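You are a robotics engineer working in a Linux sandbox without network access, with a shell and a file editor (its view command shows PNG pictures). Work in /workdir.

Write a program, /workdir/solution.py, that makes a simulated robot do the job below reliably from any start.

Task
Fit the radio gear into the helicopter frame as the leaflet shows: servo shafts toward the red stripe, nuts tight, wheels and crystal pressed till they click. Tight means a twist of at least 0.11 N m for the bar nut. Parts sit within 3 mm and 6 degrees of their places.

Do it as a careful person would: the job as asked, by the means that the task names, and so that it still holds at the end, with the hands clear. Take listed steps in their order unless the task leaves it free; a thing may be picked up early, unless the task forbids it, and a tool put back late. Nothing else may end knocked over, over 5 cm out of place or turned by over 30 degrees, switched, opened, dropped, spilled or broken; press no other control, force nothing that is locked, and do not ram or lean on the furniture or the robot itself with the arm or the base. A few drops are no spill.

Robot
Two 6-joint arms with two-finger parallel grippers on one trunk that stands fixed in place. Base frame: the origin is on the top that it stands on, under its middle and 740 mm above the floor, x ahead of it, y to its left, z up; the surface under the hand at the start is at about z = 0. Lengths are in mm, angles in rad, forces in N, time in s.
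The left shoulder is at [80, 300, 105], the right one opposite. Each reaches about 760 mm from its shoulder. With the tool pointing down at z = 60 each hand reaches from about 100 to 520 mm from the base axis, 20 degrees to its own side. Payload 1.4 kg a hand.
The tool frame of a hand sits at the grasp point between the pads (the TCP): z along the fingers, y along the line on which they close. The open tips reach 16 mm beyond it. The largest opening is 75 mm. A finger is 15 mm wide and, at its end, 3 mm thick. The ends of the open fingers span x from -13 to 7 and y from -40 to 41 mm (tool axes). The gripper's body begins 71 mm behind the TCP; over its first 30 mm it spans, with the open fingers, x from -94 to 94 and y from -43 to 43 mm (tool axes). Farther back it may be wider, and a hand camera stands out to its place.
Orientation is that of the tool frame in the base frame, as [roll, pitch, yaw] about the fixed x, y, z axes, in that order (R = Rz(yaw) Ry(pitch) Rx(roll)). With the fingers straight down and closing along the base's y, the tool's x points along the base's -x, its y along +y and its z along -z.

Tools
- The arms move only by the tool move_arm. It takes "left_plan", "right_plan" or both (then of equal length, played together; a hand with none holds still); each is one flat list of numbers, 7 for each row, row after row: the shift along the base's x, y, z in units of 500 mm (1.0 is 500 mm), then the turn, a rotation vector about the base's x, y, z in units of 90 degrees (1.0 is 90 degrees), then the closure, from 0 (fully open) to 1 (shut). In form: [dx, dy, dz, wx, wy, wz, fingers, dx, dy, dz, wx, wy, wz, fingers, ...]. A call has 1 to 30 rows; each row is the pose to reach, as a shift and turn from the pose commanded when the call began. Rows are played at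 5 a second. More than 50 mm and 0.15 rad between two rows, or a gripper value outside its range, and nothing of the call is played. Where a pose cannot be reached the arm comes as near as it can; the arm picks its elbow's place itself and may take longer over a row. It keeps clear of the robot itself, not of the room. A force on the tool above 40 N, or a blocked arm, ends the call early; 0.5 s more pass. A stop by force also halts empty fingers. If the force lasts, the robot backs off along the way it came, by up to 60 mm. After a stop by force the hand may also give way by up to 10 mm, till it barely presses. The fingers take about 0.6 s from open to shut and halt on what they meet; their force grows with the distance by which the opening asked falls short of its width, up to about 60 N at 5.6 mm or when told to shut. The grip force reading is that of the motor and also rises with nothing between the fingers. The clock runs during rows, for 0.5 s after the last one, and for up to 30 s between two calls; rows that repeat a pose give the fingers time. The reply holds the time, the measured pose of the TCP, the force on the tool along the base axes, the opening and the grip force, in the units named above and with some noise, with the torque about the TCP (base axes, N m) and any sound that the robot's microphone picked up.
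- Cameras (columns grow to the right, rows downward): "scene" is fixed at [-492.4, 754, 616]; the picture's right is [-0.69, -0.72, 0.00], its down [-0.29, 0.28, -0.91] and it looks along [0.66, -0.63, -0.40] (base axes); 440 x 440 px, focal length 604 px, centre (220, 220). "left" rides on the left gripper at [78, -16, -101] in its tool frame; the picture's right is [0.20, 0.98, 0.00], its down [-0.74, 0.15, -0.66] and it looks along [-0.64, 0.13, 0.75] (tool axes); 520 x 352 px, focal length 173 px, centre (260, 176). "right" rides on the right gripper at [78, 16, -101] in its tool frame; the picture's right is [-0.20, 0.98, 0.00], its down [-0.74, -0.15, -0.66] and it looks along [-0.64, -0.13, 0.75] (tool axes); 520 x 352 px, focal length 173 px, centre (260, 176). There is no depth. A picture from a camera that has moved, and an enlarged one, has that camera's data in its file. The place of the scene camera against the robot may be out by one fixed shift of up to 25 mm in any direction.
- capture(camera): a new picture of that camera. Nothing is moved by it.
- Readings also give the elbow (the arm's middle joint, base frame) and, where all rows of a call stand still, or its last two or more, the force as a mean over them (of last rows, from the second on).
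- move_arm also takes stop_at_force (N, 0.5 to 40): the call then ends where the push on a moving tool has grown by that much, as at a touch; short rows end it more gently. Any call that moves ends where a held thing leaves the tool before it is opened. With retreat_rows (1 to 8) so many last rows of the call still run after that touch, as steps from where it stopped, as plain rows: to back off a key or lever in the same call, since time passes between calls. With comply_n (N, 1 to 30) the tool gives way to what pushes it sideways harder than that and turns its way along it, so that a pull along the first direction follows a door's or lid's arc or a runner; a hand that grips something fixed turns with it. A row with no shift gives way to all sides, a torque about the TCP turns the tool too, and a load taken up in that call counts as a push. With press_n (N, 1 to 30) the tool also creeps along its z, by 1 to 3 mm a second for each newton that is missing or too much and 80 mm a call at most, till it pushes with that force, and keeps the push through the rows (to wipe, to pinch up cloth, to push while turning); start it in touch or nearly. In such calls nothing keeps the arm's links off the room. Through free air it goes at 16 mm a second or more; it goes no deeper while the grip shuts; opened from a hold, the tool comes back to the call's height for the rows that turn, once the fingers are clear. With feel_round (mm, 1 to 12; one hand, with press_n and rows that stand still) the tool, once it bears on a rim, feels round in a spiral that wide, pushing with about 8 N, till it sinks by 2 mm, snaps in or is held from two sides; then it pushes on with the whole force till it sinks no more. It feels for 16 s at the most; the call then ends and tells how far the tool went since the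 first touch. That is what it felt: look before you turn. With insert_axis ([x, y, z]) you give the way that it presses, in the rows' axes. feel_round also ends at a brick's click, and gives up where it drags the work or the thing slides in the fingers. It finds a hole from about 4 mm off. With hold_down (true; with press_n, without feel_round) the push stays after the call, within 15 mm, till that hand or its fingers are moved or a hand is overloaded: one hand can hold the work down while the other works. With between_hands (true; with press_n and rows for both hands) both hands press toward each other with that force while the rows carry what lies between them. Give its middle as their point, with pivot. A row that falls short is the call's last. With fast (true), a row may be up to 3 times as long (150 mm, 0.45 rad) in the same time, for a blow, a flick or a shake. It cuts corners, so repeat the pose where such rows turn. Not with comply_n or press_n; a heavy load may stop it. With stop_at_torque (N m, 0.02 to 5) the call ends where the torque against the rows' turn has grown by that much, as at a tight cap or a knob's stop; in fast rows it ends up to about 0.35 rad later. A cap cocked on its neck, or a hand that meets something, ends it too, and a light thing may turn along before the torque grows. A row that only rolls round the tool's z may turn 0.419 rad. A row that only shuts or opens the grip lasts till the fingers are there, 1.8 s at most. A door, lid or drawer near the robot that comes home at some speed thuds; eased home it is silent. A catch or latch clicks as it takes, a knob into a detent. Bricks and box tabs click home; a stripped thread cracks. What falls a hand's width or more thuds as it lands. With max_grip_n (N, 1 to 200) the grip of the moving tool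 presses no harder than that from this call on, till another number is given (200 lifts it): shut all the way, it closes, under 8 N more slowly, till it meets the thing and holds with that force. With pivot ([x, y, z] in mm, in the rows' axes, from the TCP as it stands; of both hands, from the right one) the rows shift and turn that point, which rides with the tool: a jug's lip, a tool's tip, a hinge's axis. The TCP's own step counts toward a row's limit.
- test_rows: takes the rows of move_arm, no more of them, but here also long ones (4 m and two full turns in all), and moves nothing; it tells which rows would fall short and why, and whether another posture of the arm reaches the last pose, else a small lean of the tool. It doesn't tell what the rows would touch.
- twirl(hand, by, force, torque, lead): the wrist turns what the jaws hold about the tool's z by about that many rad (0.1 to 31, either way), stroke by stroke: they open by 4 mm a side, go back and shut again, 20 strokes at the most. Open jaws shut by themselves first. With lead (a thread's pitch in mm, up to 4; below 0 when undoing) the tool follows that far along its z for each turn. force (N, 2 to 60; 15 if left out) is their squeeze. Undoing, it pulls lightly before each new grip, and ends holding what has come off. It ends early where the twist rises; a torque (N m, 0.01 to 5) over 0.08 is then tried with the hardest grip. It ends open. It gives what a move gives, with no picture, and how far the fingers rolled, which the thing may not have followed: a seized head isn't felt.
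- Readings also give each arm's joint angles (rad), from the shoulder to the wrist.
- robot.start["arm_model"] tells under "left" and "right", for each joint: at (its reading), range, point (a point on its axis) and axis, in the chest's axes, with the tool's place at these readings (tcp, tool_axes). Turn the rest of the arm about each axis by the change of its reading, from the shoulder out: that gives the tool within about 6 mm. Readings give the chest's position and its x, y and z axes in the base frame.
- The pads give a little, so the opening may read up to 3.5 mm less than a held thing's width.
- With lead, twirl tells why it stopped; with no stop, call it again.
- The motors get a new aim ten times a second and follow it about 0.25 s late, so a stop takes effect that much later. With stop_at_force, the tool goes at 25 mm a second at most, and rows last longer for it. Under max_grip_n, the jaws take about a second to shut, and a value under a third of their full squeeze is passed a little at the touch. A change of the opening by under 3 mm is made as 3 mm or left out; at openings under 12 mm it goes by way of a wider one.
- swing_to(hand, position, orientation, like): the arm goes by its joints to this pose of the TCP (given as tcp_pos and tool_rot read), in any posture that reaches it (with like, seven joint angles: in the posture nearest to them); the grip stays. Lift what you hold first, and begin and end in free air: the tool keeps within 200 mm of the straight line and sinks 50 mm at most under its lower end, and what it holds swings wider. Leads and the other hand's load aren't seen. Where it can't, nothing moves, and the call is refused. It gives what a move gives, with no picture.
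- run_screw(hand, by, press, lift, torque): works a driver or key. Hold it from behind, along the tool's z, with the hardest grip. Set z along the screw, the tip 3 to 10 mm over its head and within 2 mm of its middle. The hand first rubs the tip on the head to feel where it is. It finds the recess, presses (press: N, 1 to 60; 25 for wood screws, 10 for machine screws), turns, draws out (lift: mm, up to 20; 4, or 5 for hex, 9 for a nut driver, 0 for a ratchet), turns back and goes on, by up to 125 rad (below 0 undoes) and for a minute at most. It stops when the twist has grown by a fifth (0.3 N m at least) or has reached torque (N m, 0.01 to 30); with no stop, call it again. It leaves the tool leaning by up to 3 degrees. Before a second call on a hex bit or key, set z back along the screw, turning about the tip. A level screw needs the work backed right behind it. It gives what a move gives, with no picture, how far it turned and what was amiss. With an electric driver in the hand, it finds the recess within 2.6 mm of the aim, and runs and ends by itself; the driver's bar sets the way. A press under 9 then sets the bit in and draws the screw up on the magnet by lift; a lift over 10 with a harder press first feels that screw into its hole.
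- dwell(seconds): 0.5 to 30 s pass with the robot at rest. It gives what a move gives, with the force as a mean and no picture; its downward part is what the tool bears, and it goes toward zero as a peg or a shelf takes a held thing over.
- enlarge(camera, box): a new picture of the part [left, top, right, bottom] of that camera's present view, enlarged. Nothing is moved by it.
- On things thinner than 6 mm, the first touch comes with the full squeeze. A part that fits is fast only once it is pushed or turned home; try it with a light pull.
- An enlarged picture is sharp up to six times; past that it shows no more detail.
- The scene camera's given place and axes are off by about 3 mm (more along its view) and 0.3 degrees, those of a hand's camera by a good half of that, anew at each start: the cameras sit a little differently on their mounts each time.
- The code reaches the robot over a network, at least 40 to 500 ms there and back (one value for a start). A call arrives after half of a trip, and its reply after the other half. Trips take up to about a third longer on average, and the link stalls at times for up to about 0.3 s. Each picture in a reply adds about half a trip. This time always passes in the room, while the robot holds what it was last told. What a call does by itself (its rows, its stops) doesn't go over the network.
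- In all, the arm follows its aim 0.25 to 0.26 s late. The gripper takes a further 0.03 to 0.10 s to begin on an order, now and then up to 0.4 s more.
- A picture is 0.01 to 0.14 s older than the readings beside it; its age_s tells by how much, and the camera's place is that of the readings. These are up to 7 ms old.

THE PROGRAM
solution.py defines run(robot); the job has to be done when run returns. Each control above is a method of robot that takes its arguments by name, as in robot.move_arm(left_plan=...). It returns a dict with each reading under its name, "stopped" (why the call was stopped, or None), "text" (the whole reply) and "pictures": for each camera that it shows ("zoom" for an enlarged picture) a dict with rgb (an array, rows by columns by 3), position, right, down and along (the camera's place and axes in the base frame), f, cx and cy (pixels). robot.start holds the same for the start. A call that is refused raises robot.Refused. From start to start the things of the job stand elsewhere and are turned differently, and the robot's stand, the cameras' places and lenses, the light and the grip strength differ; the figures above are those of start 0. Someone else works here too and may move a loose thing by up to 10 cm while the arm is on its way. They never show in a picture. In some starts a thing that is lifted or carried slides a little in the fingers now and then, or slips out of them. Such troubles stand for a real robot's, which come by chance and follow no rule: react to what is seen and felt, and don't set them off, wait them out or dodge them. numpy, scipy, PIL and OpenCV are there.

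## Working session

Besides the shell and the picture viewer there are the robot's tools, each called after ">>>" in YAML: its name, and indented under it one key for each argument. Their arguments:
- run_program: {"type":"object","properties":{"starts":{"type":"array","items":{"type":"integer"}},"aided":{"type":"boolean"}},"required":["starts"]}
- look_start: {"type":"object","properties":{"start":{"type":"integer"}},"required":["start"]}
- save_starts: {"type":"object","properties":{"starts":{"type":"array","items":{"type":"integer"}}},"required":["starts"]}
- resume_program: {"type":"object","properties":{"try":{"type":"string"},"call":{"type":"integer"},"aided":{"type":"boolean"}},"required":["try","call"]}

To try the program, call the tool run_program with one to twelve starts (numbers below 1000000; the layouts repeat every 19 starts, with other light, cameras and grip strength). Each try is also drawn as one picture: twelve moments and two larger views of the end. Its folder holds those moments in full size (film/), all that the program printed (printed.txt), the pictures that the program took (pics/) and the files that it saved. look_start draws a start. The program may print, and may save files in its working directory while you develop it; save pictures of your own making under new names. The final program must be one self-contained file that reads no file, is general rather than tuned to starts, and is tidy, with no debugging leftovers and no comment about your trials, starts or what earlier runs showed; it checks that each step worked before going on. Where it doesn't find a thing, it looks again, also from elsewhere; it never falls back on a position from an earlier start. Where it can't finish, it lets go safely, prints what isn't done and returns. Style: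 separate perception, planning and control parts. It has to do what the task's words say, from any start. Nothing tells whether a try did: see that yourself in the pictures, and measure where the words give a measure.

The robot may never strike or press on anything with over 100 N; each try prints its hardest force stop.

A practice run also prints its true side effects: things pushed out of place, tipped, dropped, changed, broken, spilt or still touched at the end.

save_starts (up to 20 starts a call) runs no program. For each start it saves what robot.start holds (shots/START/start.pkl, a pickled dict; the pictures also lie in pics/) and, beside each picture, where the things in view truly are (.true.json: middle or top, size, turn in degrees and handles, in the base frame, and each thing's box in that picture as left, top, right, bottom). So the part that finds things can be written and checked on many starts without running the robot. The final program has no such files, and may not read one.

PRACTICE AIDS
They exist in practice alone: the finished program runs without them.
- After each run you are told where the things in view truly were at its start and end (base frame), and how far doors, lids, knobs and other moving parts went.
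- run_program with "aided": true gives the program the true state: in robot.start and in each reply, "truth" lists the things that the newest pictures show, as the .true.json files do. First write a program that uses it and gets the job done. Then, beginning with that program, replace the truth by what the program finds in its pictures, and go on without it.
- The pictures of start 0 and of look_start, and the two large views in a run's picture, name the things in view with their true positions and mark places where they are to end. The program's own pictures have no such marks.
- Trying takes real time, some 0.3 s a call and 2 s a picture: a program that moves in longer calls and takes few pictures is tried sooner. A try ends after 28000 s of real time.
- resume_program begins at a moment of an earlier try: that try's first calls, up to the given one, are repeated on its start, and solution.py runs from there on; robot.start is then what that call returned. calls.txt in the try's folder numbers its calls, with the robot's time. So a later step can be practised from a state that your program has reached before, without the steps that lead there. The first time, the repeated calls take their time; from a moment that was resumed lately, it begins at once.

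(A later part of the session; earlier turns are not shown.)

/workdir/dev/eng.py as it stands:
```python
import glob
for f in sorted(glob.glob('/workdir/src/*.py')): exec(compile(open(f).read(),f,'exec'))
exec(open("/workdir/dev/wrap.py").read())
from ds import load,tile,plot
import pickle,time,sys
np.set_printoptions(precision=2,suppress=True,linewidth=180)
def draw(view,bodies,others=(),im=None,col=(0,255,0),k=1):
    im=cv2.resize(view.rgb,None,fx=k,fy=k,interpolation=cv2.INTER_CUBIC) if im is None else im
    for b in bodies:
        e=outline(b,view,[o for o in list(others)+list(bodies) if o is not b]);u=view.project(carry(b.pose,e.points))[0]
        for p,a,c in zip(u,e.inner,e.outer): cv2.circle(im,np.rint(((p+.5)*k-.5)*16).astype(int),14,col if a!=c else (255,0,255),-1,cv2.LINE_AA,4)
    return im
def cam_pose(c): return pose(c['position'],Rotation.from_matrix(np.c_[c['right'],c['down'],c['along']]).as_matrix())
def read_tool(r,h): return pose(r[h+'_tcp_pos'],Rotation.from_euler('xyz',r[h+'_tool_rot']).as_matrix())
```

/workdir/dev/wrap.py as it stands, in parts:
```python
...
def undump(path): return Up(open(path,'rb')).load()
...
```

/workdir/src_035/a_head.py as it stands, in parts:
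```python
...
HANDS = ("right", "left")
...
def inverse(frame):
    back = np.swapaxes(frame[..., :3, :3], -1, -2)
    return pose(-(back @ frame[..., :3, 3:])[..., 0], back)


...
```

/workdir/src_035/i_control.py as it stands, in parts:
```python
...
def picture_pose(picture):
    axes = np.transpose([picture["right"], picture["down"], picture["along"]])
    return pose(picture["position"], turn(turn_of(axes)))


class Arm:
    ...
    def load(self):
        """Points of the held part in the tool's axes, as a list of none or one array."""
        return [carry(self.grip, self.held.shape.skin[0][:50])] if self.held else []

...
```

>>> run_program:
  starts: [266,267,268,269,271,272,273,275,276,278,281,282]

```text
start 266: the program ran to its end; ended at 2170 s after 1196 calls; force stops 0; side effects: none; picture: runs/035_start266/film.png
truly, at the start (base frame, mm): servo middle [410.0, -132.0, 34.0], turned -90.0 degrees; servo middle [437.0, -197.0, 34.0], turned -63.0 degrees; servo middle [309.0, -137.0, 34.0], turned -57.0 degrees; servo middle [320.0, -192.0, 34.0], turned -90.0 degrees; clamp bar middle [255.0, 63.0, 20.0], turned -90.0 degrees; clamp bar middle [163.0, 70.0, 20.0], turned 92.0 degrees; flight battery middle [235.0, 282.0, 27.0], turned -23.0 degrees; silver gyro middle [410.0, 278.0, 29.0], turned -90.0 degrees; red receiver middle [301.0, 262.0, 23.0], turned 167.0 degrees; bar nut middle [255.0, -57.0, 18.0], turned -90.0 degrees; bar nut middle [201.0, -104.0, 18.0], turned 119.0 degrees; servo wheel middle [250.0, -112.0, 17.0], turned -90.0 degrees; servo wheel middle [250.0, -167.0, 17.0], turned -90.0 degrees; servo wheel middle [148.0, -126.0, 5.0], turned 153.0 degrees; servo wheel middle [105.0, -38.0, 5.0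], turned 30.0 degrees; receiver crystal middle [376.0, 237.0, 15.0], turned -108.0 degrees
truly, at the end (base frame, mm): servo middle [380.0, 68.0, 48.0], turned -90.0 degrees; servo middle [379.0, -13.0, 48.0], turned -90.0 degrees; servo middle [379.0, -53.0, 48.0], turned -90.0 degrees; servo middle [379.0, 28.0, 48.0], turned -90.0 degrees; clamp bar middle [407.0, 8.0, 62.0], turned -90.0 degrees; clamp bar middle [351.0, 8.0, 62.0], turned 90.0 degrees; flight battery middle [380.0, 190.0, 41.0], turned -89.0 degrees; silver gyro middle [350.0, 132.0, 43.0], turned -90.0 degrees; red receiver middle [409.0, 132.0, 37.0], turned -90.0 degrees; bar nut middle [407.0, 8.0, 76.0], turned 70.0 degrees; bar nut middle [352.0, 8.0, 76.0], turned -46.0 degrees; servo wheel middle [389.0, 68.0, 70.0], turned 161.0 degrees; servo wheel middle [388.0, 28.0, 70.0], turned -27.0 degrees; servo wheel middle [388.0, -53.0, 70.0], turned -60.0 degrees; servo wheel middle [388.0, -13.0, 70.0], turned -121.0 degrees; receiver crystal middle [409.0, 132.0, 54.0], turned 90.0 degrees
All parts are fitted.

start 267: the program ran to its end; ended at 2340 s after 1283 calls; force stops 0; side effects: none; picture: runs/035_start267/film.png
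truly, at the start (base frame, mm): servo middle [430.0, -131.0, 34.0], turned -7.0 degrees; servo middle [380.0, -187.0, 34.0], turned 165.0 degrees; servo middle [300.0, -130.0, 34.0], turned 26.0 degrees; servo middle [320.0, -192.0, 34.0], turned -90.0 degrees; clamp bar middle [255.0, 63.0, 20.0], turned -90.0 degrees; clamp bar middle [164.0, 120.0, 20.0], turned -127.0 degrees; flight battery middle [144.0, -2.0, 22.0], turned -101.0 degrees; silver gyro middle [410.0, 278.0, 29.0], turned -90.0 degrees; red receiver middle [313.0, 280.0, 23.0], turned 145.0 degrees; bar nut middle [267.0, -68.0, 18.0], turned 65.0 degrees; bar nut middle [143.0, -95.0, 8.0], turned 82.0 degrees; servo wheel middle [257.0, -215.0, 17.0], turned -112.0 degrees; servo wheel middle [250.0, -167.0, 17.0], turned -90.0 degrees; servo wheel middle [-17.0, -108.0, 5.0], turned -33.0 degrees; servo wheel middle [179.0, -201.0, 17.0], turned 38.0 degrees; orange t-shirt middle [257.0, -376.0, 37.0], its own corners (two of the hem, then the upper outer ends) [[277.0, -431.0, 3.0], [240.0, -377.0, 1.0], [275.0, -284.0, 1.0], [307.0, -355.0, 1.0]], the middle of its top edge [274.0, -337.0, 53.0], 17% lying open
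truly, at the end (base frame, mm): servo middle [379.0, 28.0, 48.0], turned -90.0 degrees; servo middle [380.0, 68.0, 48.0], turned -91.0 degrees; clamp bar middle [407.0, 8.0, 62.0], turned -91.0 degrees; clamp bar middle [353.0, 9.0, 62.0], turned -90.0 degrees; flight battery middle [379.0, 190.0, 41.0], turned -90.0 degrees; silver gyro middle [351.0, 133.0, 43.0], turned -90.0 degrees; red receiver middle [408.0, 133.0, 37.0], turned -90.0 degrees; bar nut middle [407.0, 8.0, 76.0], turned 9.0 degrees; servo wheel middle [388.0, 28.0, 70.0], turned -48.0 degrees; servo wheel middle [389.0, 68.0, 70.0], turned -11.0 degrees; receiver crystal middle [408.0, 133.0, 54.0], turned 90.0 degrees; orange t-shirt middle [257.0, -376.0, 37.0], its own corners (two of the hem, then the upper outer ends) [[277.0, -431.0, 3.0], [240.0, -377.0, 1.0], [275.0, -284.0, 1.0], [307.0, -355.0, 1.0]], the middle of its top edge [274.0, -337.0, 53.0], 17% lying open; red tape gun middle [274.0, 459.0, 29.0], turned 2.0 degrees; blue plug middle [329.0, -515.0, 7.0], turned -90.0 degrees; blue lead middle [225.0, -545.0, 3.0]; blue plug middle [329.0, -575.0, 7.0], turned -90.0 degrees
All parts are fitted.

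start 268: the program ran to its end; ended at 2799 s after 1582 calls; force stops 0; side effects: none; picture: runs/035_start268/film.png
truly, at the start (base frame, mm): servo middle [477.0, -147.0, 34.0], turned 86.0 degrees; servo middle [301.0, -55.0, 34.0], turned 167.0 degrees; servo middle [370.0, -132.0, 34.0], turned -90.0 degrees; servo middle [292.0, -250.0, 10.0], turned 121.0 degrees; clamp bar middle [305.0, 63.0, 20.0], turned -90.0 degrees; clamp bar middle [177.0, 118.0, 8.0], turned -101.0 degrees; flight battery middle [226.0, 319.0, 27.0], turned 30.0 degrees; silver gyro middle [473.0, 266.0, 29.0], turned -155.0 degrees; red receiver middle [339.0, 212.0, 23.0], turned 2.0 degrees; bar nut middle [344.0, -38.0, 18.0], turned -101.0 degrees; bar nut middle [277.0, 166.0, 18.0], turned -70.0 degrees; servo wheel middle [300.0, -167.0, 17.0], turned -90.0 degrees; servo wheel middle [93.0, -138.0, 5.0], turned 21.0 degrees; receiver crystal middle [334.0, 134.0, 15.0], turned 35.0 degrees; orange t-shirt middle [307.0, -376.0, 37.0], its own corners (two of the hem, then the upper outer ends) [[327.0, -431.0, 3.0], [290.0, -377.0, 1.0], [324.0, -284.0, 1.0], [357.0, -355.0, 1.0]], the middle of its top edge [324.0, -337.0, 53.0], 17% lying open; red tape gun middle [324.0, 459.0, 29.0], turned 2.0 degrees
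truly, at the end (base frame, mm): servo middle [429.0, 68.0, 48.0], turned -90.0 degrees; clamp bar middle [457.0, 8.0, 62.0], turned -90.0 degrees; clamp bar middle [402.0, 8.0, 62.0], turned 90.0 degrees; flight battery middle [430.0, 190.0, 41.0], turned -90.0 degrees; silver gyro middle [402.0, 132.0, 43.0], turned -90.0 degrees; red receiver middle [458.0, 132.0, 37.0], turned -90.0 degrees; bar nut middle [457.0, 8.0, 76.0], turned 1.0 degrees; receiver crystal middle [458.0, 132.0, 54.0], turned -91.0 degrees; orange t-shirt middle [307.0, -376.0, 37.0], its own corners (two of the hem, then the upper outer ends) [[327.0, -431.0, 3.0], [290.0, -377.0, 1.0], [322.0, -286.0, 1.0], [357.0, -355.0, 1.0]], the middle of its top edge [324.0, -337.0, 53.0], 17% lying open; red tape gun middle [324.0, 459.0, 29.0], turned 2.0 degrees; blue lead middle [275.0, -545.0, 3.0]; blue plug middle [379.0, -515.0, 7.0], turned -90.0 degrees; blue plug middle [379.0, -575.0, 7.0], turned -90.0 degrees; green plug middle [379.0, -645.0, 7.0], turned -90.0 degrees; brown carton back top flap middle [361.0, 675.0, 11.0], turned to 0.0 degrees (shut 90.0, open 0.0); radio board middle [360.0, 68.0, 9.0], turned -90.0 degrees
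truly, parts that move: brown carton back top flap turns from 90 (shut) to 0 (open) degrees: 0 at the start, 0 to 0 on the way, 0 at the end
All parts are fitted.

start 269: the program ran to its end; ended at 3741 s after 1637 calls; force stops 1, the hardest at 50 N; side effects: none; picture: runs/035_start269/film.png
truly, at the start (base frame, mm): servo middle [457.0, -145.0, 34.0], turned 93.0 degrees; servo middle [505.0, -211.0, 34.0], turned 28.0 degrees; servo middle [370.0, -132.0, 34.0], turned -90.0 degrees; servo middle [383.0, -182.0, 34.0], turned 57.0 degrees; clamp bar middle [305.0, 63.0, 20.0], turned -90.0 degrees; clamp bar middle [245.0, 109.0, 20.0], turned 91.0 degrees; flight battery middle [237.0, 332.0, 27.0], turned 169.0 degrees; silver gyro middle [460.0, 278.0, 29.0], turned -90.0 degrees; red receiver middle [377.0, 256.0, 23.0], turned -102.0 degrees; bar nut middle [345.0, 163.0, 18.0], turned 0.0 degrees; bar nut middle [109.0, -165.0, 6.0], turned -73.0 degrees; servo wheel middle [300.0, -112.0, 17.0], turned -90.0 degrees; servo wheel middle [286.0, -211.0, 17.0], turned 119.0 degrees; receiver crystal middle [333.0, 279.0, 15.0], turned 70.0 degrees; orange t-shirt middle [307.0, -376.0, 37.0], its own corners (two of the hem, then the upper outer ends) [[327.0, -431.0, 3.0], [290.0, -377.0, 1.0], [325.0, -284.0, 1.0], [357.0, -355.0, 1.0]], the middle of its top edge [324.0, -337.0, 53.0], 17% lying open; red tape gun middle [324.0, 459.0, 29.0], turned 2.0 degrees
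truly, at the end (base frame, mm): servo middle [431.0, 68.0, 48.0], turned -90.0 degrees; clamp bar middle [402.0, 8.0, 62.0], turned -90.0 degrees; clamp bar middle [457.0, 8.0, 62.0], turned 90.0 degrees; flight battery middle [430.0, 190.0, 41.0], turned -90.0 degrees; silver gyro middle [401.0, 132.0, 43.0], turned -90.0 degrees; red receiver middle [458.0, 132.0, 37.0], turned -90.0 degrees; bar nut middle [457.0, 8.0, 76.0], turned 66.0 degrees; receiver crystal middle [458.0, 132.0, 54.0], turned -91.0 degrees; orange t-shirt middle [307.0, -376.0, 37.0], its own corners (two of the hem, then the upper outer ends) [[327.0, -431.0, 3.0], [290.0, -377.0, 1.0], [325.0, -284.0, 1.0], [357.0, -355.0, 1.0]], the middle of its top edge [324.0, -337.0, 53.0], 17% lying open; red tape gun middle [324.0, 459.0, 29.0], turned 2.0 degrees; blue lead middle [275.0, -545.0, 3.0]; blue plug middle [379.0, -515.0, 7.0], turned -90.0 degrees; blue plug middle [379.0, -575.0, 7.0], turned -90.0 degrees; green plug middle [379.0, -645.0, 7.0], turned -90.0 degrees; brown carton back top flap middle [361.0, 675.0, 11.0], turned to 0.0 degrees (shut 90.0, open 0.0); radio board middle [360.0, 68.0, 9.0], turned -90.0 degrees
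truly, parts that move: brown carton back top flap turns from 90 (shut) to 0 (open) degrees: 0 at the start, 0 to 0 on the way, 0 at the end
All parts are fitted.

start 271: the program ran to its end; ended at 2540 s after 1388 calls; force stops 0; side effects: none; picture: runs/035_start271/film.png
truly, at the start (base frame, mm): servo middle [460.0, -132.0, 34.0], turned -90.0 degrees; servo middle [507.0, -193.0, 34.0], turned 80.0 degrees; servo middle [370.0, -132.0, 34.0], turned -90.0 degrees; servo middle [320.0, -254.0, 10.0], turned -152.0 degrees; clamp bar middle [321.0, 50.0, 20.0], turned 104.0 degrees; clamp bar middle [250.0, 63.0, 20.0], turned -90.0 degrees; silver gyro middle [471.0, 269.0, 29.0], turned -128.0 degrees; red receiver middle [329.0, 244.0, 23.0], turned 28.0 degrees; bar nut middle [339.0, -85.0, 18.0], turned 25.0 degrees; servo wheel middle [300.0, -112.0, 17.0], turned -90.0 degrees; servo wheel middle [412.0, -229.0, 7.0], turned 96.0 degrees; servo wheel middle [168.0, -222.0, 5.0], turned -147.0 degrees; servo wheel middle [159.0, -104.0, 5.0], turned -117.0 degrees; receiver crystal middle [344.0, 170.0, 15.0], turned 115.0 degrees; orange t-shirt middle [307.0, -376.0, 37.0], its own corners (two of the hem, then the upper outer ends) [[327.0, -431.0, 3.0], [290.0, -377.0, 1.0], [324.0, -283.0, 1.0], [357.0, -355.0, 1.0]], the middle of its top edge [324.0, -337.0, 53.0], 17% lying open; red tape gun middle [324.0, 459.0, 29.0], turned 2.0 degrees
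truly, at the end (base frame, mm): servo middle [430.0, 28.0, 48.0], turned -89.0 degrees; servo middle [430.0, -12.0, 48.0], turned -90.0 degrees; servo middle [430.0, 68.0, 48.0], turned -90.0 degrees; servo middle [430.0, -52.0, 48.0], turned -90.0 degrees; clamp bar middle [403.0, 8.0, 62.0], turned 90.0 degrees; clamp bar middle [458.0, 8.0, 62.0], turned -90.0 degrees; flight battery middle [429.0, 190.0, 42.0], turned -90.0 degrees; silver gyro middle [401.0, 131.0, 43.0], turned -90.0 degrees; red receiver middle [458.0, 131.0, 37.0], turned -90.0 degrees; bar nut middle [457.0, 8.0, 76.0], turned 69.0 degrees; bar nut middle [402.0, 8.0, 76.0], turned 137.0 degrees; receiver crystal middle [458.0, 131.0, 54.0], turned 88.0 degrees; orange t-shirt middle [308.0, -376.0, 37.0], its own corners (two of the hem, then the upper outer ends) [[327.0, -431.0, 3.0], [290.0, -377.0, 1.0], [324.0, -283.0, 1.0], [357.0, -355.0, 1.0]], the middle of its top edge [324.0, -337.0, 53.0], 17% lying open; red tape gun middle [324.0, 459.0, 29.0], turned 2.0 degrees; blue lead middle [275.0, -545.0, 3.0]; blue plug middle [379.0, -515.0, 7.0], turned -90.0 degrees
All parts are fitted.

start 272: the program ran to its end; ended at 2492 s after 1302 calls; force stops 0; side effects: none; picture: runs/035_start272/film.png
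truly, at the start (base frame, mm): servo middle [475.0, -148.0, 34.0], turned -118.0 degrees; servo middle [460.0, -192.0, 34.0], turned -90.0 degrees; servo middle [385.0, -134.0, 34.0], turned -36.0 degrees; servo middle [322.0, -170.0, 34.0], turned -1.0 degrees; clamp bar middle [305.0, 63.0, 20.0], turned -90.0 degrees; clamp bar middle [187.0, 177.0, 17.0], turned -137.0 degrees; flight battery middle [225.0, -7.0, 27.0], turned -98.0 degrees; silver gyro middle [460.0, 278.0, 29.0], turned -90.0 degrees; red receiver middle [398.0, 270.0, 23.0], turned 115.0 degrees; bar nut middle [308.0, 177.0, 18.0], turned -180.0 degrees; servo wheel middle [315.0, -228.0, 7.0], turned 19.0 degrees; servo wheel middle [160.0, 48.0, 5.0], turned 148.0 degrees; servo wheel middle [130.0, -7.0, 5.0], turned -120.0 degrees; receiver crystal middle [317.0, 285.0, 15.0], turned 169.0 degrees; orange t-shirt middle [307.0, -376.0, 37.0], its own corners (two of the hem, then the upper outer ends) [[327.0, -431.0, 3.0], [290.0, -377.0, 1.0], [325.0, -284.0, 1.0], [357.0, -355.0, 1.0]], the middle of its top edge [324.0, -337.0, 53.0], 17% lying open; red tape gun middle [324.0, 459.0, 29.0], turned 2.0 degrees
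truly, at the end (base frame, mm): servo middle [430.0, -12.0, 48.0], turned -90.0 degrees; servo middle [430.0, 28.0, 48.0], turned -90.0 degrees; servo middle [430.0, 68.0, 48.0], turned -90.0 degrees; servo middle [429.0, -52.0, 48.0], turned -90.0 degrees; clamp bar middle [457.0, 9.0, 62.0], turned -90.0 degrees; clamp bar middle [402.0, 8.0, 62.0], turned 90.0 degrees; flight battery middle [430.0, 190.0, 41.0], turned -90.0 degrees; silver gyro middle [401.0, 132.0, 43.0], turned -90.0 degrees; red receiver middle [459.0, 132.0, 37.0], turned -90.0 degrees; bar nut middle [457.0, 8.0, 76.0], turned -133.0 degrees; bar nut middle [402.0, 8.0, 76.0], turned -91.0 degrees; servo wheel middle [439.0, 68.0, 70.0], turned -74.0 degrees; servo wheel middle [438.0, -52.0, 70.0], turned 10.0 degrees; servo wheel middle [439.0, -12.0, 70.0], turned -29.0 degrees; servo wheel middle [439.0, 28.0, 70.0], turned -94.0 degrees; receiver crystal middle [459.0, 132.0, 54.0], turned -90.0 degrees
All parts are fitted.

start 273: the program ran to its end; ended at 3221 s after 1383 calls; force stops 0; side effects: none; picture: runs/035_start273/film.png
truly, at the start (base frame, mm): servo middle [414.0, -148.0, 34.0], turned 77.0 degrees; servo middle [460.0, -192.0, 34.0], turned -90.0 degrees; servo middle [342.0, -137.0, 34.0], turned 10.0 degrees; servo middle [370.0, -192.0, 34.0], turned -90.0 degrees; clamp bar middle [341.0, 63.0, 20.0], turned -94.0 degrees; clamp bar middle [199.0, 257.0, 15.0], turned 83.0 degrees; flight battery middle [280.0, 244.0, 27.0], turned -91.0 degrees; silver gyro middle [460.0, 278.0, 29.0], turned -90.0 degrees; red receiver middle [375.0, 268.0, 23.0], turned -90.0 degrees; bar nut middle [305.0, -57.0, 18.0], turned -90.0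 degrees; bar nut middle [216.0, 19.0, 18.0], turned 25.0 degrees; servo wheel middle [312.0, -209.0, 17.0], turned 37.0 degrees; servo wheel middle [297.0, -95.0, 17.0], turned -111.0 degrees; servo wheel middle [204.0, -90.0, 10.0], turned 89.0 degrees; receiver crystal middle [340.0, 210.0, 15.0], turned 98.0 degrees; orange t-shirt middle [307.0, -376.0, 37.0], its own corners (two of the hem, then the upper outer ends) [[327.0, -431.0, 3.0], [290.0, -377.0, 1.0], [325.0, -284.0, 1.0], [357.0, -355.0, 1.0]], the middle of its top edge [324.0, -337.0, 53.0], 17% lying open
truly, at the end (base frame, mm): servo middle [430.0, -52.0, 48.0], turned -90.0 degrees; servo middle [430.0, -12.0, 48.0], turned -90.0 degrees; servo middle [430.0, 68.0, 48.0], turned -90.0 degrees; servo middle [430.0, 28.0, 48.0], turned -90.0 degrees; clamp bar middle [457.0, 9.0, 62.0], turned -90.0 degrees; clamp bar middle [402.0, 8.0, 62.0], turned -90.0 degrees; flight battery middle [430.0, 190.0, 41.0], turned -90.0 degrees; silver gyro middle [401.0, 133.0, 43.0], turned -90.0 degrees; red receiver middle [459.0, 132.0, 37.0], turned -90.0 degrees; bar nut middle [402.0, 8.0, 76.0], turned 124.0 degrees; bar nut middle [457.0, 8.0, 76.0], turned 111.0 degrees; servo wheel middle [439.0, -12.0, 70.0], turned 89.0 degrees; servo wheel middle [439.0, 68.0, 70.0], turned -94.0 degrees; servo wheel middle [439.0, -52.0, 70.0], turned -121.0 degrees; servo wheel middle [439.0, 28.0, 70.0], turned 48.0 degrees; receiver crystal middle [459.0, 132.0, 54.0], turned -90.0 degrees
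All parts are fitted.

start 275: the program ran to its end; ended at 2888 s after 1421 calls; force stops 0; side effects: none; picture: runs/035_start275/film.png
truly, at the start (base frame, mm): servo middle [460.0, -132.0, 34.0], turned -90.0 degrees; servo middle [448.0, -218.0, 34.0], turned 42.0 degrees; servo middle [370.0, -132.0, 34.0], turned -90.0 degrees; servo middle [374.0, -253.0, 10.0], turned -62.0 degrees; clamp bar middle [305.0, 63.0, 20.0], turned -90.0 degrees; clamp bar middle [206.0, 92.0, 19.0], turned 138.0 degrees; flight battery middle [212.0, 344.0, 27.0], turned -38.0 degrees; silver gyro middle [489.0, 275.0, 29.0], turned 0.0 degrees; red receiver middle [352.0, 262.0, 23.0], turned -150.0 degrees; bar nut middle [305.0, -57.0, 18.0], turned -90.0 degrees; bar nut middle [88.0, -137.0, 6.0], turned -135.0 degrees; servo wheel middle [300.0, -112.0, 17.0], turned -90.0 degrees; servo wheel middle [288.0, -227.0, 10.0], turned 165.0 degrees; servo wheel middle [152.0, 8.0, 5.0], turned 84.0 degrees; servo wheel middle [205.0, -50.0, 11.0], turned 90.0 degrees; receiver crystal middle [418.0, -102.0, 15.0], turned 156.0 degrees
truly, at the end (base frame, mm): servo middle [430.0, 28.0, 48.0], turned -91.0 degrees; servo middle [429.0, -12.0, 48.0], turned -90.0 degrees; servo middle [430.0, 69.0, 48.0], turned -90.0 degrees; servo middle [429.0, -52.0, 48.0], turned -90.0 degrees; clamp bar middle [457.0, 7.0, 62.0], turned -90.0 degrees; clamp bar middle [402.0, 8.0, 62.0], turned 89.0 degrees; flight battery middle [429.0, 191.0, 41.0], turned -90.0 degrees; silver gyro middle [401.0, 132.0, 43.0], turned -90.0 degrees; red receiver middle [459.0, 132.0, 37.0], turned -90.0 degrees; bar nut middle [457.0, 8.0, 76.0], turned -25.0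 degrees; bar nut middle [402.0, 8.0, 76.0], turned 51.0 degrees; servo wheel middle [439.0, 28.0, 70.0], turned -73.0 degrees; servo wheel middle [438.0, -12.0, 70.0], turned -40.0 degrees; servo wheel middle [439.0, 69.0, 70.0], turned -112.0 degrees; servo wheel middle [438.0, -52.0, 70.0], turned 5.0 degrees; receiver crystal middle [459.0, 132.0, 54.0], turned 90.0 degrees
All parts are fitted.

start 276: the program ran to its end; ended at 3930 s after 1857 calls; force stops 0; side effects: none; picture: runs/035_start276/film.png
truly, at the start (base frame, mm): servo middle [460.0, 68.0, 34.0], turned -90.0 degrees; servo middle [494.0, 16.0, 34.0], turned -170.0 degrees; servo middle [370.0, 68.0, 34.0], turned -90.0 degrees; servo middle [425.0, -6.0, 34.0], turned 49.0 degrees; clamp bar middle [305.0, 263.0, 20.0], turned -90.0 degrees; clamp bar middle [181.0, 331.0, 15.0], turned 121.0 degrees; flight battery middle [212.0, 482.0, 27.0], turned 12.0 degrees; silver gyro middle [487.0, 473.0, 29.0], turned 135.0 degrees; red receiver middle [375.0, 468.0, 23.0], turned -90.0 degrees; bar nut middle [340.0, 141.0, 18.0], turned -157.0 degrees; bar nut middle [200.0, 98.0, 10.0], turned -60.0 degrees; servo wheel middle [297.0, 154.0, 17.0], turned -7.0 degrees; servo wheel middle [300.0, 33.0, 17.0], turned -90.0 degrees; servo wheel middle [204.0, 2.0, 10.0], turned -2.0 degrees; servo wheel middle [158.0, 203.0, 5.0], turned -24.0 degrees; receiver crystal middle [310.0, 375.0, 15.0], turned -1.0 degrees
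truly, at the end (base frame, mm): servo middle [376.0, 346.0, 47.0], turned -102.0 degrees; servo middle [368.0, 307.0, 47.0], turned -102.0 degrees; servo middle [383.0, 385.0, 47.0], turned -102.0 degrees; servo middle [360.0, 268.0, 47.0], turned -102.0 degrees; clamp bar middle [399.0, 320.0, 62.0], turned -102.0 degrees; clamp bar middle [344.0, 331.0, 62.0], turned -102.0 degrees; flight battery middle [212.0, 482.0, 26.0], turned 13.0 degrees; silver gyro middle [496.0, 483.0, 29.0], turned 107.0 degrees; red receiver middle [386.0, 554.0, 23.0], turned -102.0 degrees; bar nut middle [398.0, 320.0, 76.0], turned -149.0 degrees; bar nut middle [345.0, 331.0, 76.0], turned -178.0 degrees; servo wheel middle [392.0, 383.0, 70.0], turned -146.0 degrees; servo wheel middle [385.0, 344.0, 70.0], turned 45.0 degrees; servo wheel middle [370.0, 283.0, 59.0], turned 44.0 degrees; servo wheel middle [376.0, 305.0, 70.0], turned -120.0 degrees; receiver crystal middle [308.0, 375.0, 15.0], turned -9.0 degrees
Stopped: a wheel could not be fitted.
Not fitted: wheel, receiver, gyro, battery, crystal.

start 278: the program ran to its end; ended at 2462 s after 1298 calls; force stops 0; side effects: none; picture: runs/035_start278/film.png
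truly, at the start (base frame, mm): servo middle [432.0, -138.0, 34.0], turned -9.0 degrees; servo middle [536.0, -191.0, 10.0], turned -149.0 degrees; servo middle [394.0, -130.0, 34.0], turned -3.0 degrees; servo middle [384.0, -219.0, 34.0], turned 104.0 degrees; clamp bar middle [305.0, 63.0, 20.0], turned -90.0 degrees; clamp bar middle [245.0, 118.0, 20.0], turned 66.0 degrees; flight battery middle [227.0, 304.0, 27.0], turned -89.0 degrees; silver gyro middle [437.0, 288.0, 29.0], turned -16.0 degrees; red receiver middle [375.0, 268.0, 23.0], turned -90.0 degrees; bar nut middle [349.0, -139.0, 18.0], turned -139.0 degrees; bar nut middle [167.0, -62.0, 6.0], turned 60.0 degrees; servo wheel middle [295.0, -39.0, 17.0], turned 101.0 degrees; servo wheel middle [447.0, -206.0, 17.0], turned -2.0 degrees; servo wheel middle [126.0, -120.0, 5.0], turned -168.0 degrees; servo wheel middle [237.0, -1.0, 17.0], turned -16.0 degrees; receiver crystal middle [337.0, 36.0, 15.0], turned -167.0 degrees
truly, at the end (base frame, mm): servo middle [430.0, 28.0, 48.0], turned -90.0 degrees; servo middle [430.0, -52.0, 48.0], turned -90.0 degrees; servo middle [430.0, 68.0, 48.0], turned -90.0 degrees; servo middle [430.0, -12.0, 48.0], turned -90.0 degrees; clamp bar middle [457.0, 8.0, 62.0], turned -90.0 degrees; clamp bar middle [403.0, 9.0, 62.0], turned 90.0 degrees; flight battery middle [429.0, 190.0, 42.0], turned -90.0 degrees; silver gyro middle [401.0, 133.0, 43.0], turned -90.0 degrees; red receiver middle [459.0, 132.0, 37.0], turned -90.0 degrees; bar nut middle [402.0, 8.0, 76.0], turned -178.0 degrees; bar nut middle [457.0, 8.0, 76.0], turned 167.0 degrees; servo wheel middle [439.0, 28.0, 70.0], turned 121.0 degrees; servo wheel middle [439.0, -12.0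, 70.0], turned 24.0 degrees; servo wheel middle [439.0, -52.0, 70.0], turned -79.0 degrees; servo wheel middle [439.0, 68.0, 70.0], turned -40.0 degrees; receiver crystal middle [459.0, 132.0, 54.0], turned -93.0 degrees
All parts are fitted.

start 281: the program ran to its end; ended at 3273 s after 1449 calls; force stops 0; side effects: none; picture: runs/035_start281/film.png
truly, at the start (base frame, mm): servo middle [485.0, -126.0, 34.0], turned 172.0 degrees; servo middle [460.0, -192.0, 34.0], turned -90.0 degrees; servo middle [345.0, 126.0, 34.0], turned -179.0 degrees; servo middle [368.0, -239.0, 27.0], turned -5.0 degrees; clamp bar middle [305.0, 63.0, 20.0], turned -90.0 degrees; clamp bar middle [226.0, 105.0, 20.0], turned 90.0 degrees; flight battery middle [280.0, 326.0, 27.0], turned -1.0 degrees; silver gyro middle [460.0, 278.0, 29.0], turned -90.0 degrees; red receiver middle [368.0, 281.0, 23.0], turned 29.0 degrees; bar nut middle [365.0, -111.0, 18.0], turned -74.0 degrees; bar nut middle [131.0, -42.0, 6.0], turned 176.0 degrees; servo wheel middle [354.0, -158.0, 17.0], turned 52.0 degrees; servo wheel middle [300.0, -167.0, 17.0], turned -90.0 degrees; servo wheel middle [187.0, -60.0, 5.0], turned -35.0 degrees; servo wheel middle [166.0, 19.0, 5.0], turned -136.0 degrees; receiver crystal middle [325.0, -110.0, 15.0], turned -146.0 degrees
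truly, at the end (base frame, mm): servo middle [429.0, -12.0, 48.0], turned -91.0 degrees; servo middle [429.0, 68.0, 48.0], turned -90.0 degrees; servo middle [429.0, -52.0, 48.0], turned -90.0 degrees; servo middle [430.0, 28.0, 48.0], turned -90.0 degrees; clamp bar middle [457.0, 8.0, 62.0], turned -90.0 degrees; clamp bar middle [402.0, 8.0, 62.0], turned 90.0 degrees; flight battery middle [429.0, 190.0, 41.0], turned -90.0 degrees; silver gyro middle [400.0, 132.0, 43.0], turned -91.0 degrees; red receiver middle [459.0, 132.0, 37.0], turned -90.0 degrees; bar nut middle [457.0, 8.0, 76.0], turned -35.0 degrees; bar nut middle [402.0, 8.0, 76.0], turned -141.0 degrees; servo wheel middle [438.0, -52.0, 70.0], turned 64.0 degrees; servo wheel middle [438.0, -12.0, 70.0], turned 3.0 degrees; servo wheel middle [438.0, 68.0, 70.0], turned 47.0 degrees; servo wheel middle [439.0, 28.0, 70.0], turned -93.0 degrees; receiver crystal middle [459.0, 132.0, 54.0], turned 89.0 degrees
All parts are fitted.

start 282: the program ran to its end; ended at 2633 s after 1232 calls; force stops 0; side effects: none; picture: runs/035_start282/film.png
truly, at the start (base frame, mm): servo middle [460.0, -32.0, 34.0], turned -90.0 degrees; servo middle [413.0, -108.0, 34.0], turned -16.0 degrees; servo middle [370.0, -32.0, 34.0], turned -90.0 degrees; servo middle [357.0, -120.0, 34.0], turned 1.0 degrees; clamp bar middle [305.0, 163.0, 20.0], turned -90.0 degrees; clamp bar middle [189.0, 169.0, 17.0], turned 142.0 degrees; flight battery middle [280.0, 373.0, 27.0], turned -90.0 degrees; silver gyro middle [476.0, 358.0, 29.0], turned -59.0 degrees; red receiver middle [400.0, 361.0, 23.0], turned 163.0 degrees; bar nut middle [344.0, 61.0, 18.0], turned 76.0 degrees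; bar nut middle [217.0, -9.0, 18.0], turned 17.0 degrees; servo wheel middle [300.0, -12.0, 17.0], turned -90.0 degrees; servo wheel middle [293.0, -128.0, 7.0], turned 91.0 degrees; servo wheel middle [142.0, 62.0, 5.0], turned -131.0 degrees; servo wheel middle [179.0, -101.0, 5.0], turned -167.0 degrees; receiver crystal middle [356.0, 349.0, 15.0], turned 142.0 degrees
truly, at the end (base frame, mm): servo middle [430.0, 129.0, 48.0], turned -90.0 degrees; servo middle [430.0, 49.0, 48.0], turned -90.0 degrees; servo middle [430.0, 168.0, 48.0], turned -91.0 degrees; servo middle [430.0, 88.0, 48.0], turned -91.0 degrees; clamp bar middle [457.0, 108.0, 62.0], turned 90.0 degrees; clamp bar middle [402.0, 108.0, 62.0], turned -90.0 degrees; flight battery middle [429.0, 290.0, 41.0], turned -90.0 degrees; silver gyro middle [401.0, 232.0, 43.0], turned -90.0 degrees; red receiver middle [458.0, 232.0, 37.0], turned -90.0 degrees; bar nut middle [458.0, 108.0, 76.0], turned 83.0 degrees; bar nut middle [403.0, 108.0, 76.0], turned -146.0 degrees; servo wheel middle [439.0, 168.0, 70.0], turned 162.0 degrees; servo wheel middle [439.0, 88.0, 70.0], turned -18.0 degrees; servo wheel middle [439.0, 128.0, 70.0], turned -29.0 degrees; servo wheel middle [439.0, 49.0, 70.0], turned -135.0 degrees; receiver crystal middle [458.0, 232.0, 54.0], turned 90.0 degrees
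All parts are fitted.
```

View /workdir/runs/035_start276/film.png

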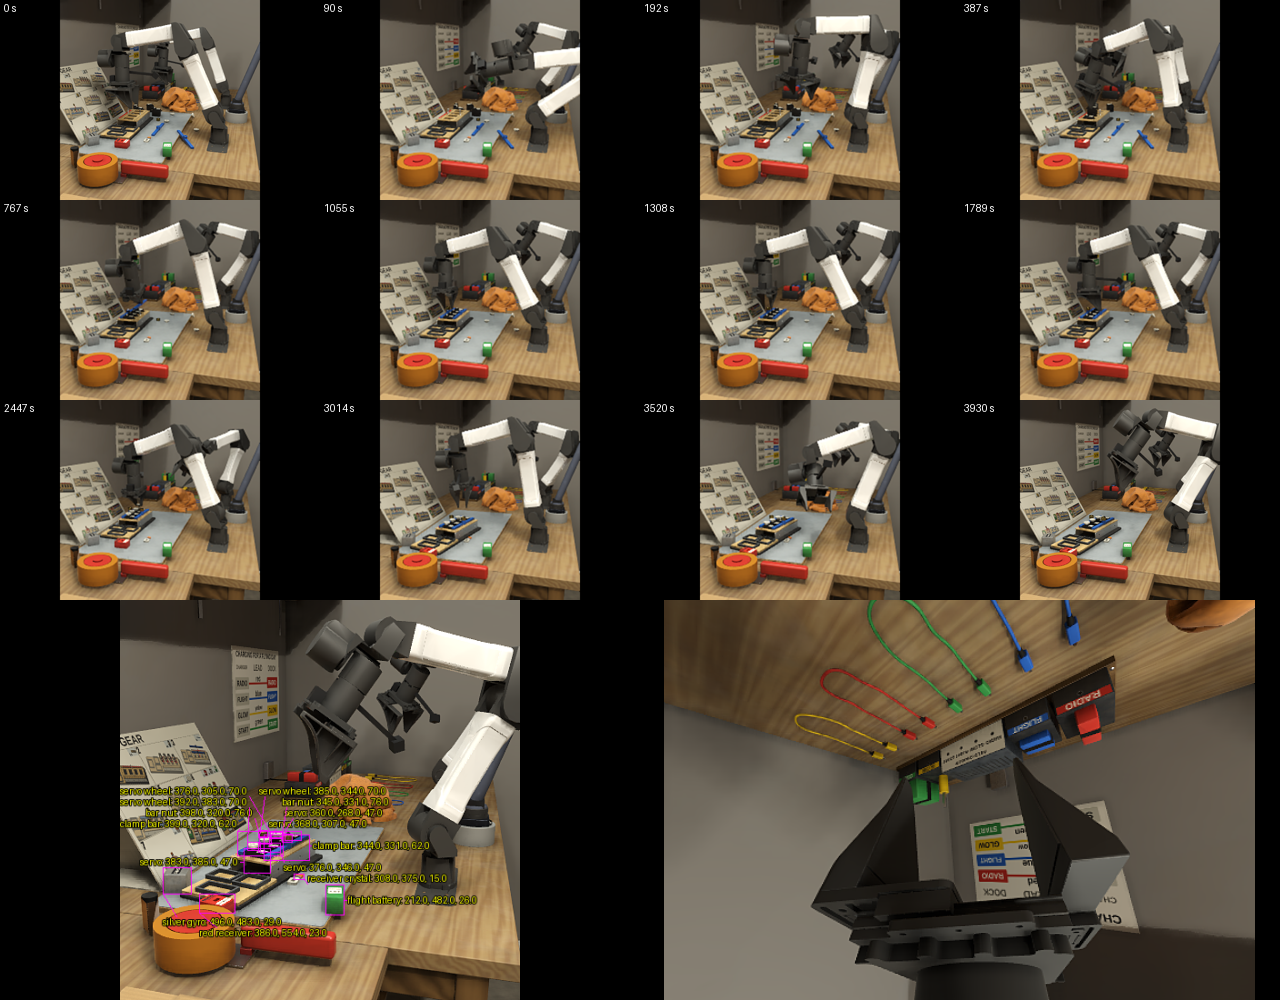

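```bash
cd /workdir; cp solution.py solution_035.py; ls runs/035_start276 runs/035_start276/film; ls runs/035_start276/pics | wc -l; ls runs/035_start276/pics | sort -n | tail -4; awk '{print $4}' runs/035_start276/calls.txt | sort | uniq -c; grep -v "s [a-z_]*$" runs/035_start269/calls.txt | head
```

```text
runs/035_start276:
calls.txt
film
film.png
pics
printed.txt
solution.py

runs/035_start276/film:
00_0s.png
01_90s.png
02_192s.png
03_387s.png
04_767s.png
05_1055s.png
06_1308s.png
07_1789s.png
08_2447s.png
09_3014s.png
10_3520s.png
11_3930s.png
1586
1932_zoom.json
1932_zoom.png
1933_zoom.json
1933_zoom.png
     17 capture
    149 dwell
    773 enlarge
    705 move_arm
    212 swing_to
      1 test_rows
```

```bash
cd /workdir && cat > dev/pq.py <<'E'
import sys,glob,os,cv2,numpy as np,json
def table(run,start):
    d=f'/workdir/runs/{run}_start{start}/'
    calls=[l.split() for l in open(d+'calls.txt')]
    calls=[(int(c[0]),float(c[1])) for c in calls if c[3] in('enlarge','capture')]
    pics=sorted([p for p in glob.glob(d+'pics/*.png') if not os.path.basename(p).startswith('000_')],key=lambda p:int(os.path.basename(p).split('_')[0]))
    assert len(pics)==len(calls),(len(pics),len(calls))
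    return [(n,t,p) for (n,t),p in zip(calls,pics)]
if __name__=='__main__':
    run,start=sys.argv[1].split(':');t0,t1=map(float,sys.argv[2:4]);N=int(sys.argv[4]) if len(sys.argv)>4 else 30
    T=[x for x in table(run,start) if t0<=x[1]<=t1];print(len(T))
    T=[T[i] for i in sorted(set(np.linspace(0,len(T)-1,N).round().astype(int)))]
    cols=6 if len(T)>12 else 4 if len(T)>6 else 3;w=1560//cols;h=w*352//520
    ims=[cv2.putText(cv2.resize(cv2.imread(p),(w,h),interpolation=cv2.INTER_AREA),f'{n} {t:.0f}s',(2,14),0,.5,(0,0,255),2) for n,t,p in T]
    ims+=[ims[0]*0]*(-len(ims)%cols)
    cv2.imwrite('/workdir/pics/a.png',np.vstack([np.hstack(ims[i:i+cols]) for i in range(0,len(ims),cols)]))
E
python3 dev/pq.py 035:276 2440 3020 36
```

```text
130
```

View /workdir/pics/a.png

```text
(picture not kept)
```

```bash
cd /workdir && python3 dev/pq.py 035:276 2440 2640 36; awk '$1>=1110 && $1<=1200 {printf "%s:%d:%s ", $1,$2,substr($4,1,2)}' runs/035_start276/calls.txt
```

```text
15
1110:2433:mo 1111:2434:sw 1112:2434:en 1113:2435:en 1114:2437:sw 1115:2447:dw 1116:2448:sw 1117:2449:en 1118:2449:en 1119:2452:mo 1120:2453:en 1121:2454:en 1122:2457:mo 1123:2459:mo 1124:2462:mo 1125:2463:mo 1126:2465:mo 1127:2467:mo 1128:2468:en 1129:2469:en 1130:2476:mo 1131:2478:mo 1132:2479:sw 1133:2484:mo 1134:2485:sw 1135:2486:en 1136:2487:en 1137:2489:mo 1138:2494:mo 1139:2498:mo 1140:2500:mo 1141:2501:mo 1142:2503:mo 1143:2504:en 1144:2509:mo 1145:2511:mo 1146:2513:sw 1147:2513:en 1148:2518:mo 1149:2519:sw 1150:2520:en 1151:2520:en 1152:2526:mo 1153:2527:sw 1154:2527:en 1155:2528:en 1156:2529:sw 1157:2531:sw 1158:2532:mo 1159:2535:mo 1160:2539:mo 1161:2546:mo 1162:2549:mo 1163:2554:mo 1164:2556:sw 1165:2561:mo 1166:2562:sw 1167:2567:mo 1168:2569:sw 1169:2574:mo 1170:2575:sw 1171:2576:sw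 1172:2577:mo 1173:2579:mo 1174:2582:mo 1175:2586:mo 1176:2587:sw 1177:2592:mo 1178:2593:sw 1179:2597:mo 1180:2598:sw 1181:2603:mo 1182:2604:sw 1183:2605:sw 1184:2606:mo 1185:2608:mo 1186:2615:mo 1187:2620:mo 1188:2624:mo 1189:2625:sw 1190:2629:mo 1191:2631:mo 1192:2632:mo 1193:2635:mo 1194:2636:mo 1195:2637:en 1196:2639:mo 1197:2642:mo 1198:2648:mo 1199:2653:mo 1200:2653:ca 
```

View /workdir/pics/a.png

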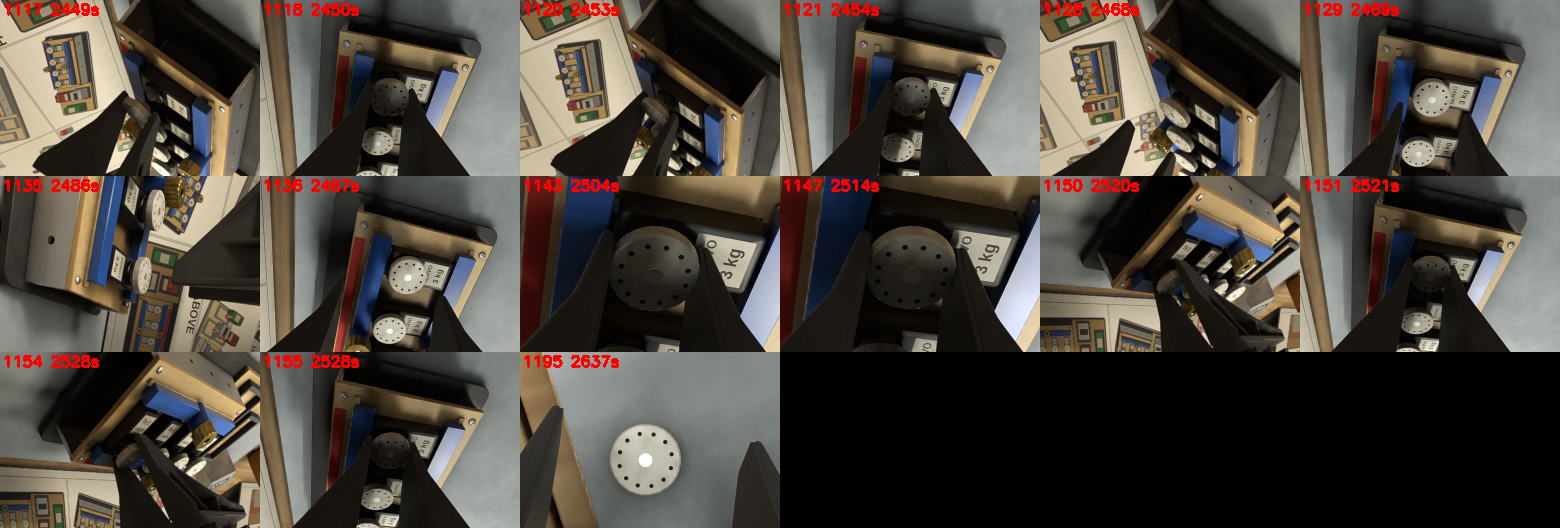

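```bash
cd /workdir/dev && cat > y2.py <<'E'
exec(open('eng.py').read())
import json
from pq import table
S=undump(sorted(glob.glob('../runs/034_start257/d/*state*'))[0])
for n,t,p in table('035','276'):
    if 1116<n<1196:
        P=json.load(open(p[:-3]+'json'))
        print(n,[ (picture_pose(P)@inverse(S.arms[h].calibration.nominal_mount))[:3,3].round(1) for h in HANDS])
E
python3 y2.py; cd ..; grep -n "HOVER" src/*.py | cut -c1-160; grep -n -A4 "^def hovering" src/*.py; grep -n -A32 "^def track" src/*.py | cut -d- -f3- | cut -c1-170
```

```text
1117 [array([301.8, -53.5, 154.4]), array([302.3, -54.5, 155.1])]
1118 [array([426.2, 144.7,  91.7]), array([426.8, 144.3,  92.7])]
1120 [array([301.8, -53.5, 154.6]), array([302.3, -54.5, 155.2])]
1121 [array([425.8, 145.3,  83.6]), array([426.5, 144.9,  84.6])]
1128 [array([301.9, -53.4, 155.1]), array([302.4, -54.4, 155.7])]
1129 [array([426.8, 146.1, 112.5]), array([427.5, 145.7, 113.5])]
1135 [array([321.5,  72.4, 112.3]), array([320.2,  72.3, 112.2])]
1136 [array([436.8, 147.8, 113.8]), array([437.5, 147.5, 114.8])]
1143 [array([422.1, 149.8,  95.4]), array([422.8, 149.3,  96.4])]
1147 [array([424.9, 146.1,  79.8]), array([425.6, 145.6,  80.7])]
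1150 [array([381.5, -69.8, 199.9]), array([381.1, -71. , 199.8])]
1151 [array([424.4, 146.1,  79.8]), array([425.1, 145.6,  80.7])]
1154 [array([381.7, -69.7, 200.5]), array([381.3, -70.9, 200.4])]
1155 [array([424.9, 145.5,  80. ]), array([425.6, 145. ,  80.9])]
1195 [array([280.5, 528.1,  64.2]), array([280.7, 528.6,  65.3])]
src/h_zgrasp.py:8:HOVER = 32.0
src/h_zgrasp.py:80:def hovering(tool, by=HOVER):
src/h_zgrasp.py:104:    def costs(self, hand, poses, grasps, finesse, hover=HOVER):
src/k_handle.py:6:ENTRY_HOVER = 16.0
src/k_handle.py:22:        return TransferPlanner(part, *self.surroundings(part), shunned).plan(seat.pose, seat.depth + ENTRY_HOVER)
src/k_handle.py:38:        transfer = planner.plan(shifted(seat.pose, 2 * Z), seat.depth + ENTRY_HOVER, arm.hand, grasp)
src/k_handle.py:53:            above = shifted(transfer.end, (seat.depth + ENTRY_HOVER if transfer.final else HOVER) * Z)
src/l_job.py:119:                self.travel(arm, arm.posture_for(shifted(station, HOVER * Z) @ inverse(arm.grip)))
src/h_zgrasp.py:80:def hovering(tool, by=HOVER):
src/h_zgrasp.py-81-    return shifted(tool, by * retreat(tool))
src/h_zgrasp.py-82-
src/h_zgrasp.py-83-
src/h_zgrasp.py-84-@dataclass
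src/f_find.py:173:def track(part, views, others, prior, tool=None):
    """Fit a part near where it is believed to be; if that fits badly, seek it farther off.

    A part in a tool's fingers can only slide and turn between the pads.
    """
    shape = part.shape
    pivot = shape.middle if tool is None else carry(inverse(part.pose) @ tool, PAD)
    fits = [fit_part(shape, part.pose, views, others, prior, 1.5, pivot)]
    if tool is None:
        shift, twist, axes = np.full(3, 5.0), np.full(3, 0.2), np.eye(3)
    else:
        shift, twist, axes = np.array([5, 0.3, 5]), np.array([0.01, 0.25, 0.01]), tool

    def merit(fit):
        step = step_between(part.kind.nearest(fit.pose, part.pose), part.pose)
        surprise = min(0.02 * norm(step[:3]) + 0.5 * norm(step[3:]), 0.12 if len(views) > 1 else 0.18)
        return (fit.support - 0.3) * min(fit.count / max(fits[0].count, 1), 1.3) ** 0.5 - surprise

    def vary(poses, scale):
        return jiggled(poses, pivot, shift * scale, twist * scale, axes)

    if fits[0].support < 0.85:
        fits += [fit_part(shape, part.pose, views, others, prior, 1, pivot, shifted(part.pose, 2.5 * axes[:3, :3] @ way))
                 for way in (X, -X, Z, -Z)]
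        if shape in (SERVO, RECEIVER):
            fits.append(fit_part(shape, part.pose @ HALF_TURN, views, others, prior, 1.5, carry(HALF_TURN, pivot)))
    if max(fits, key=merit).support < 0.76:
        evidence = [Evidence(view, others) for view in views]
        guesses, _ = climb(vary(np.tile(part.pose, (200, 1, 1)), 1),
                           lambda poses: sum(seen.gain(shape, poses) for seen in evidence), vary)
        fits += [fit_part(shape, guess, views, others, stiffness(shift / 2, twist / 2, axes), 2, pivot)
                 for guess in guesses[:6:2]]
    best = max(fits, key=merit)
```

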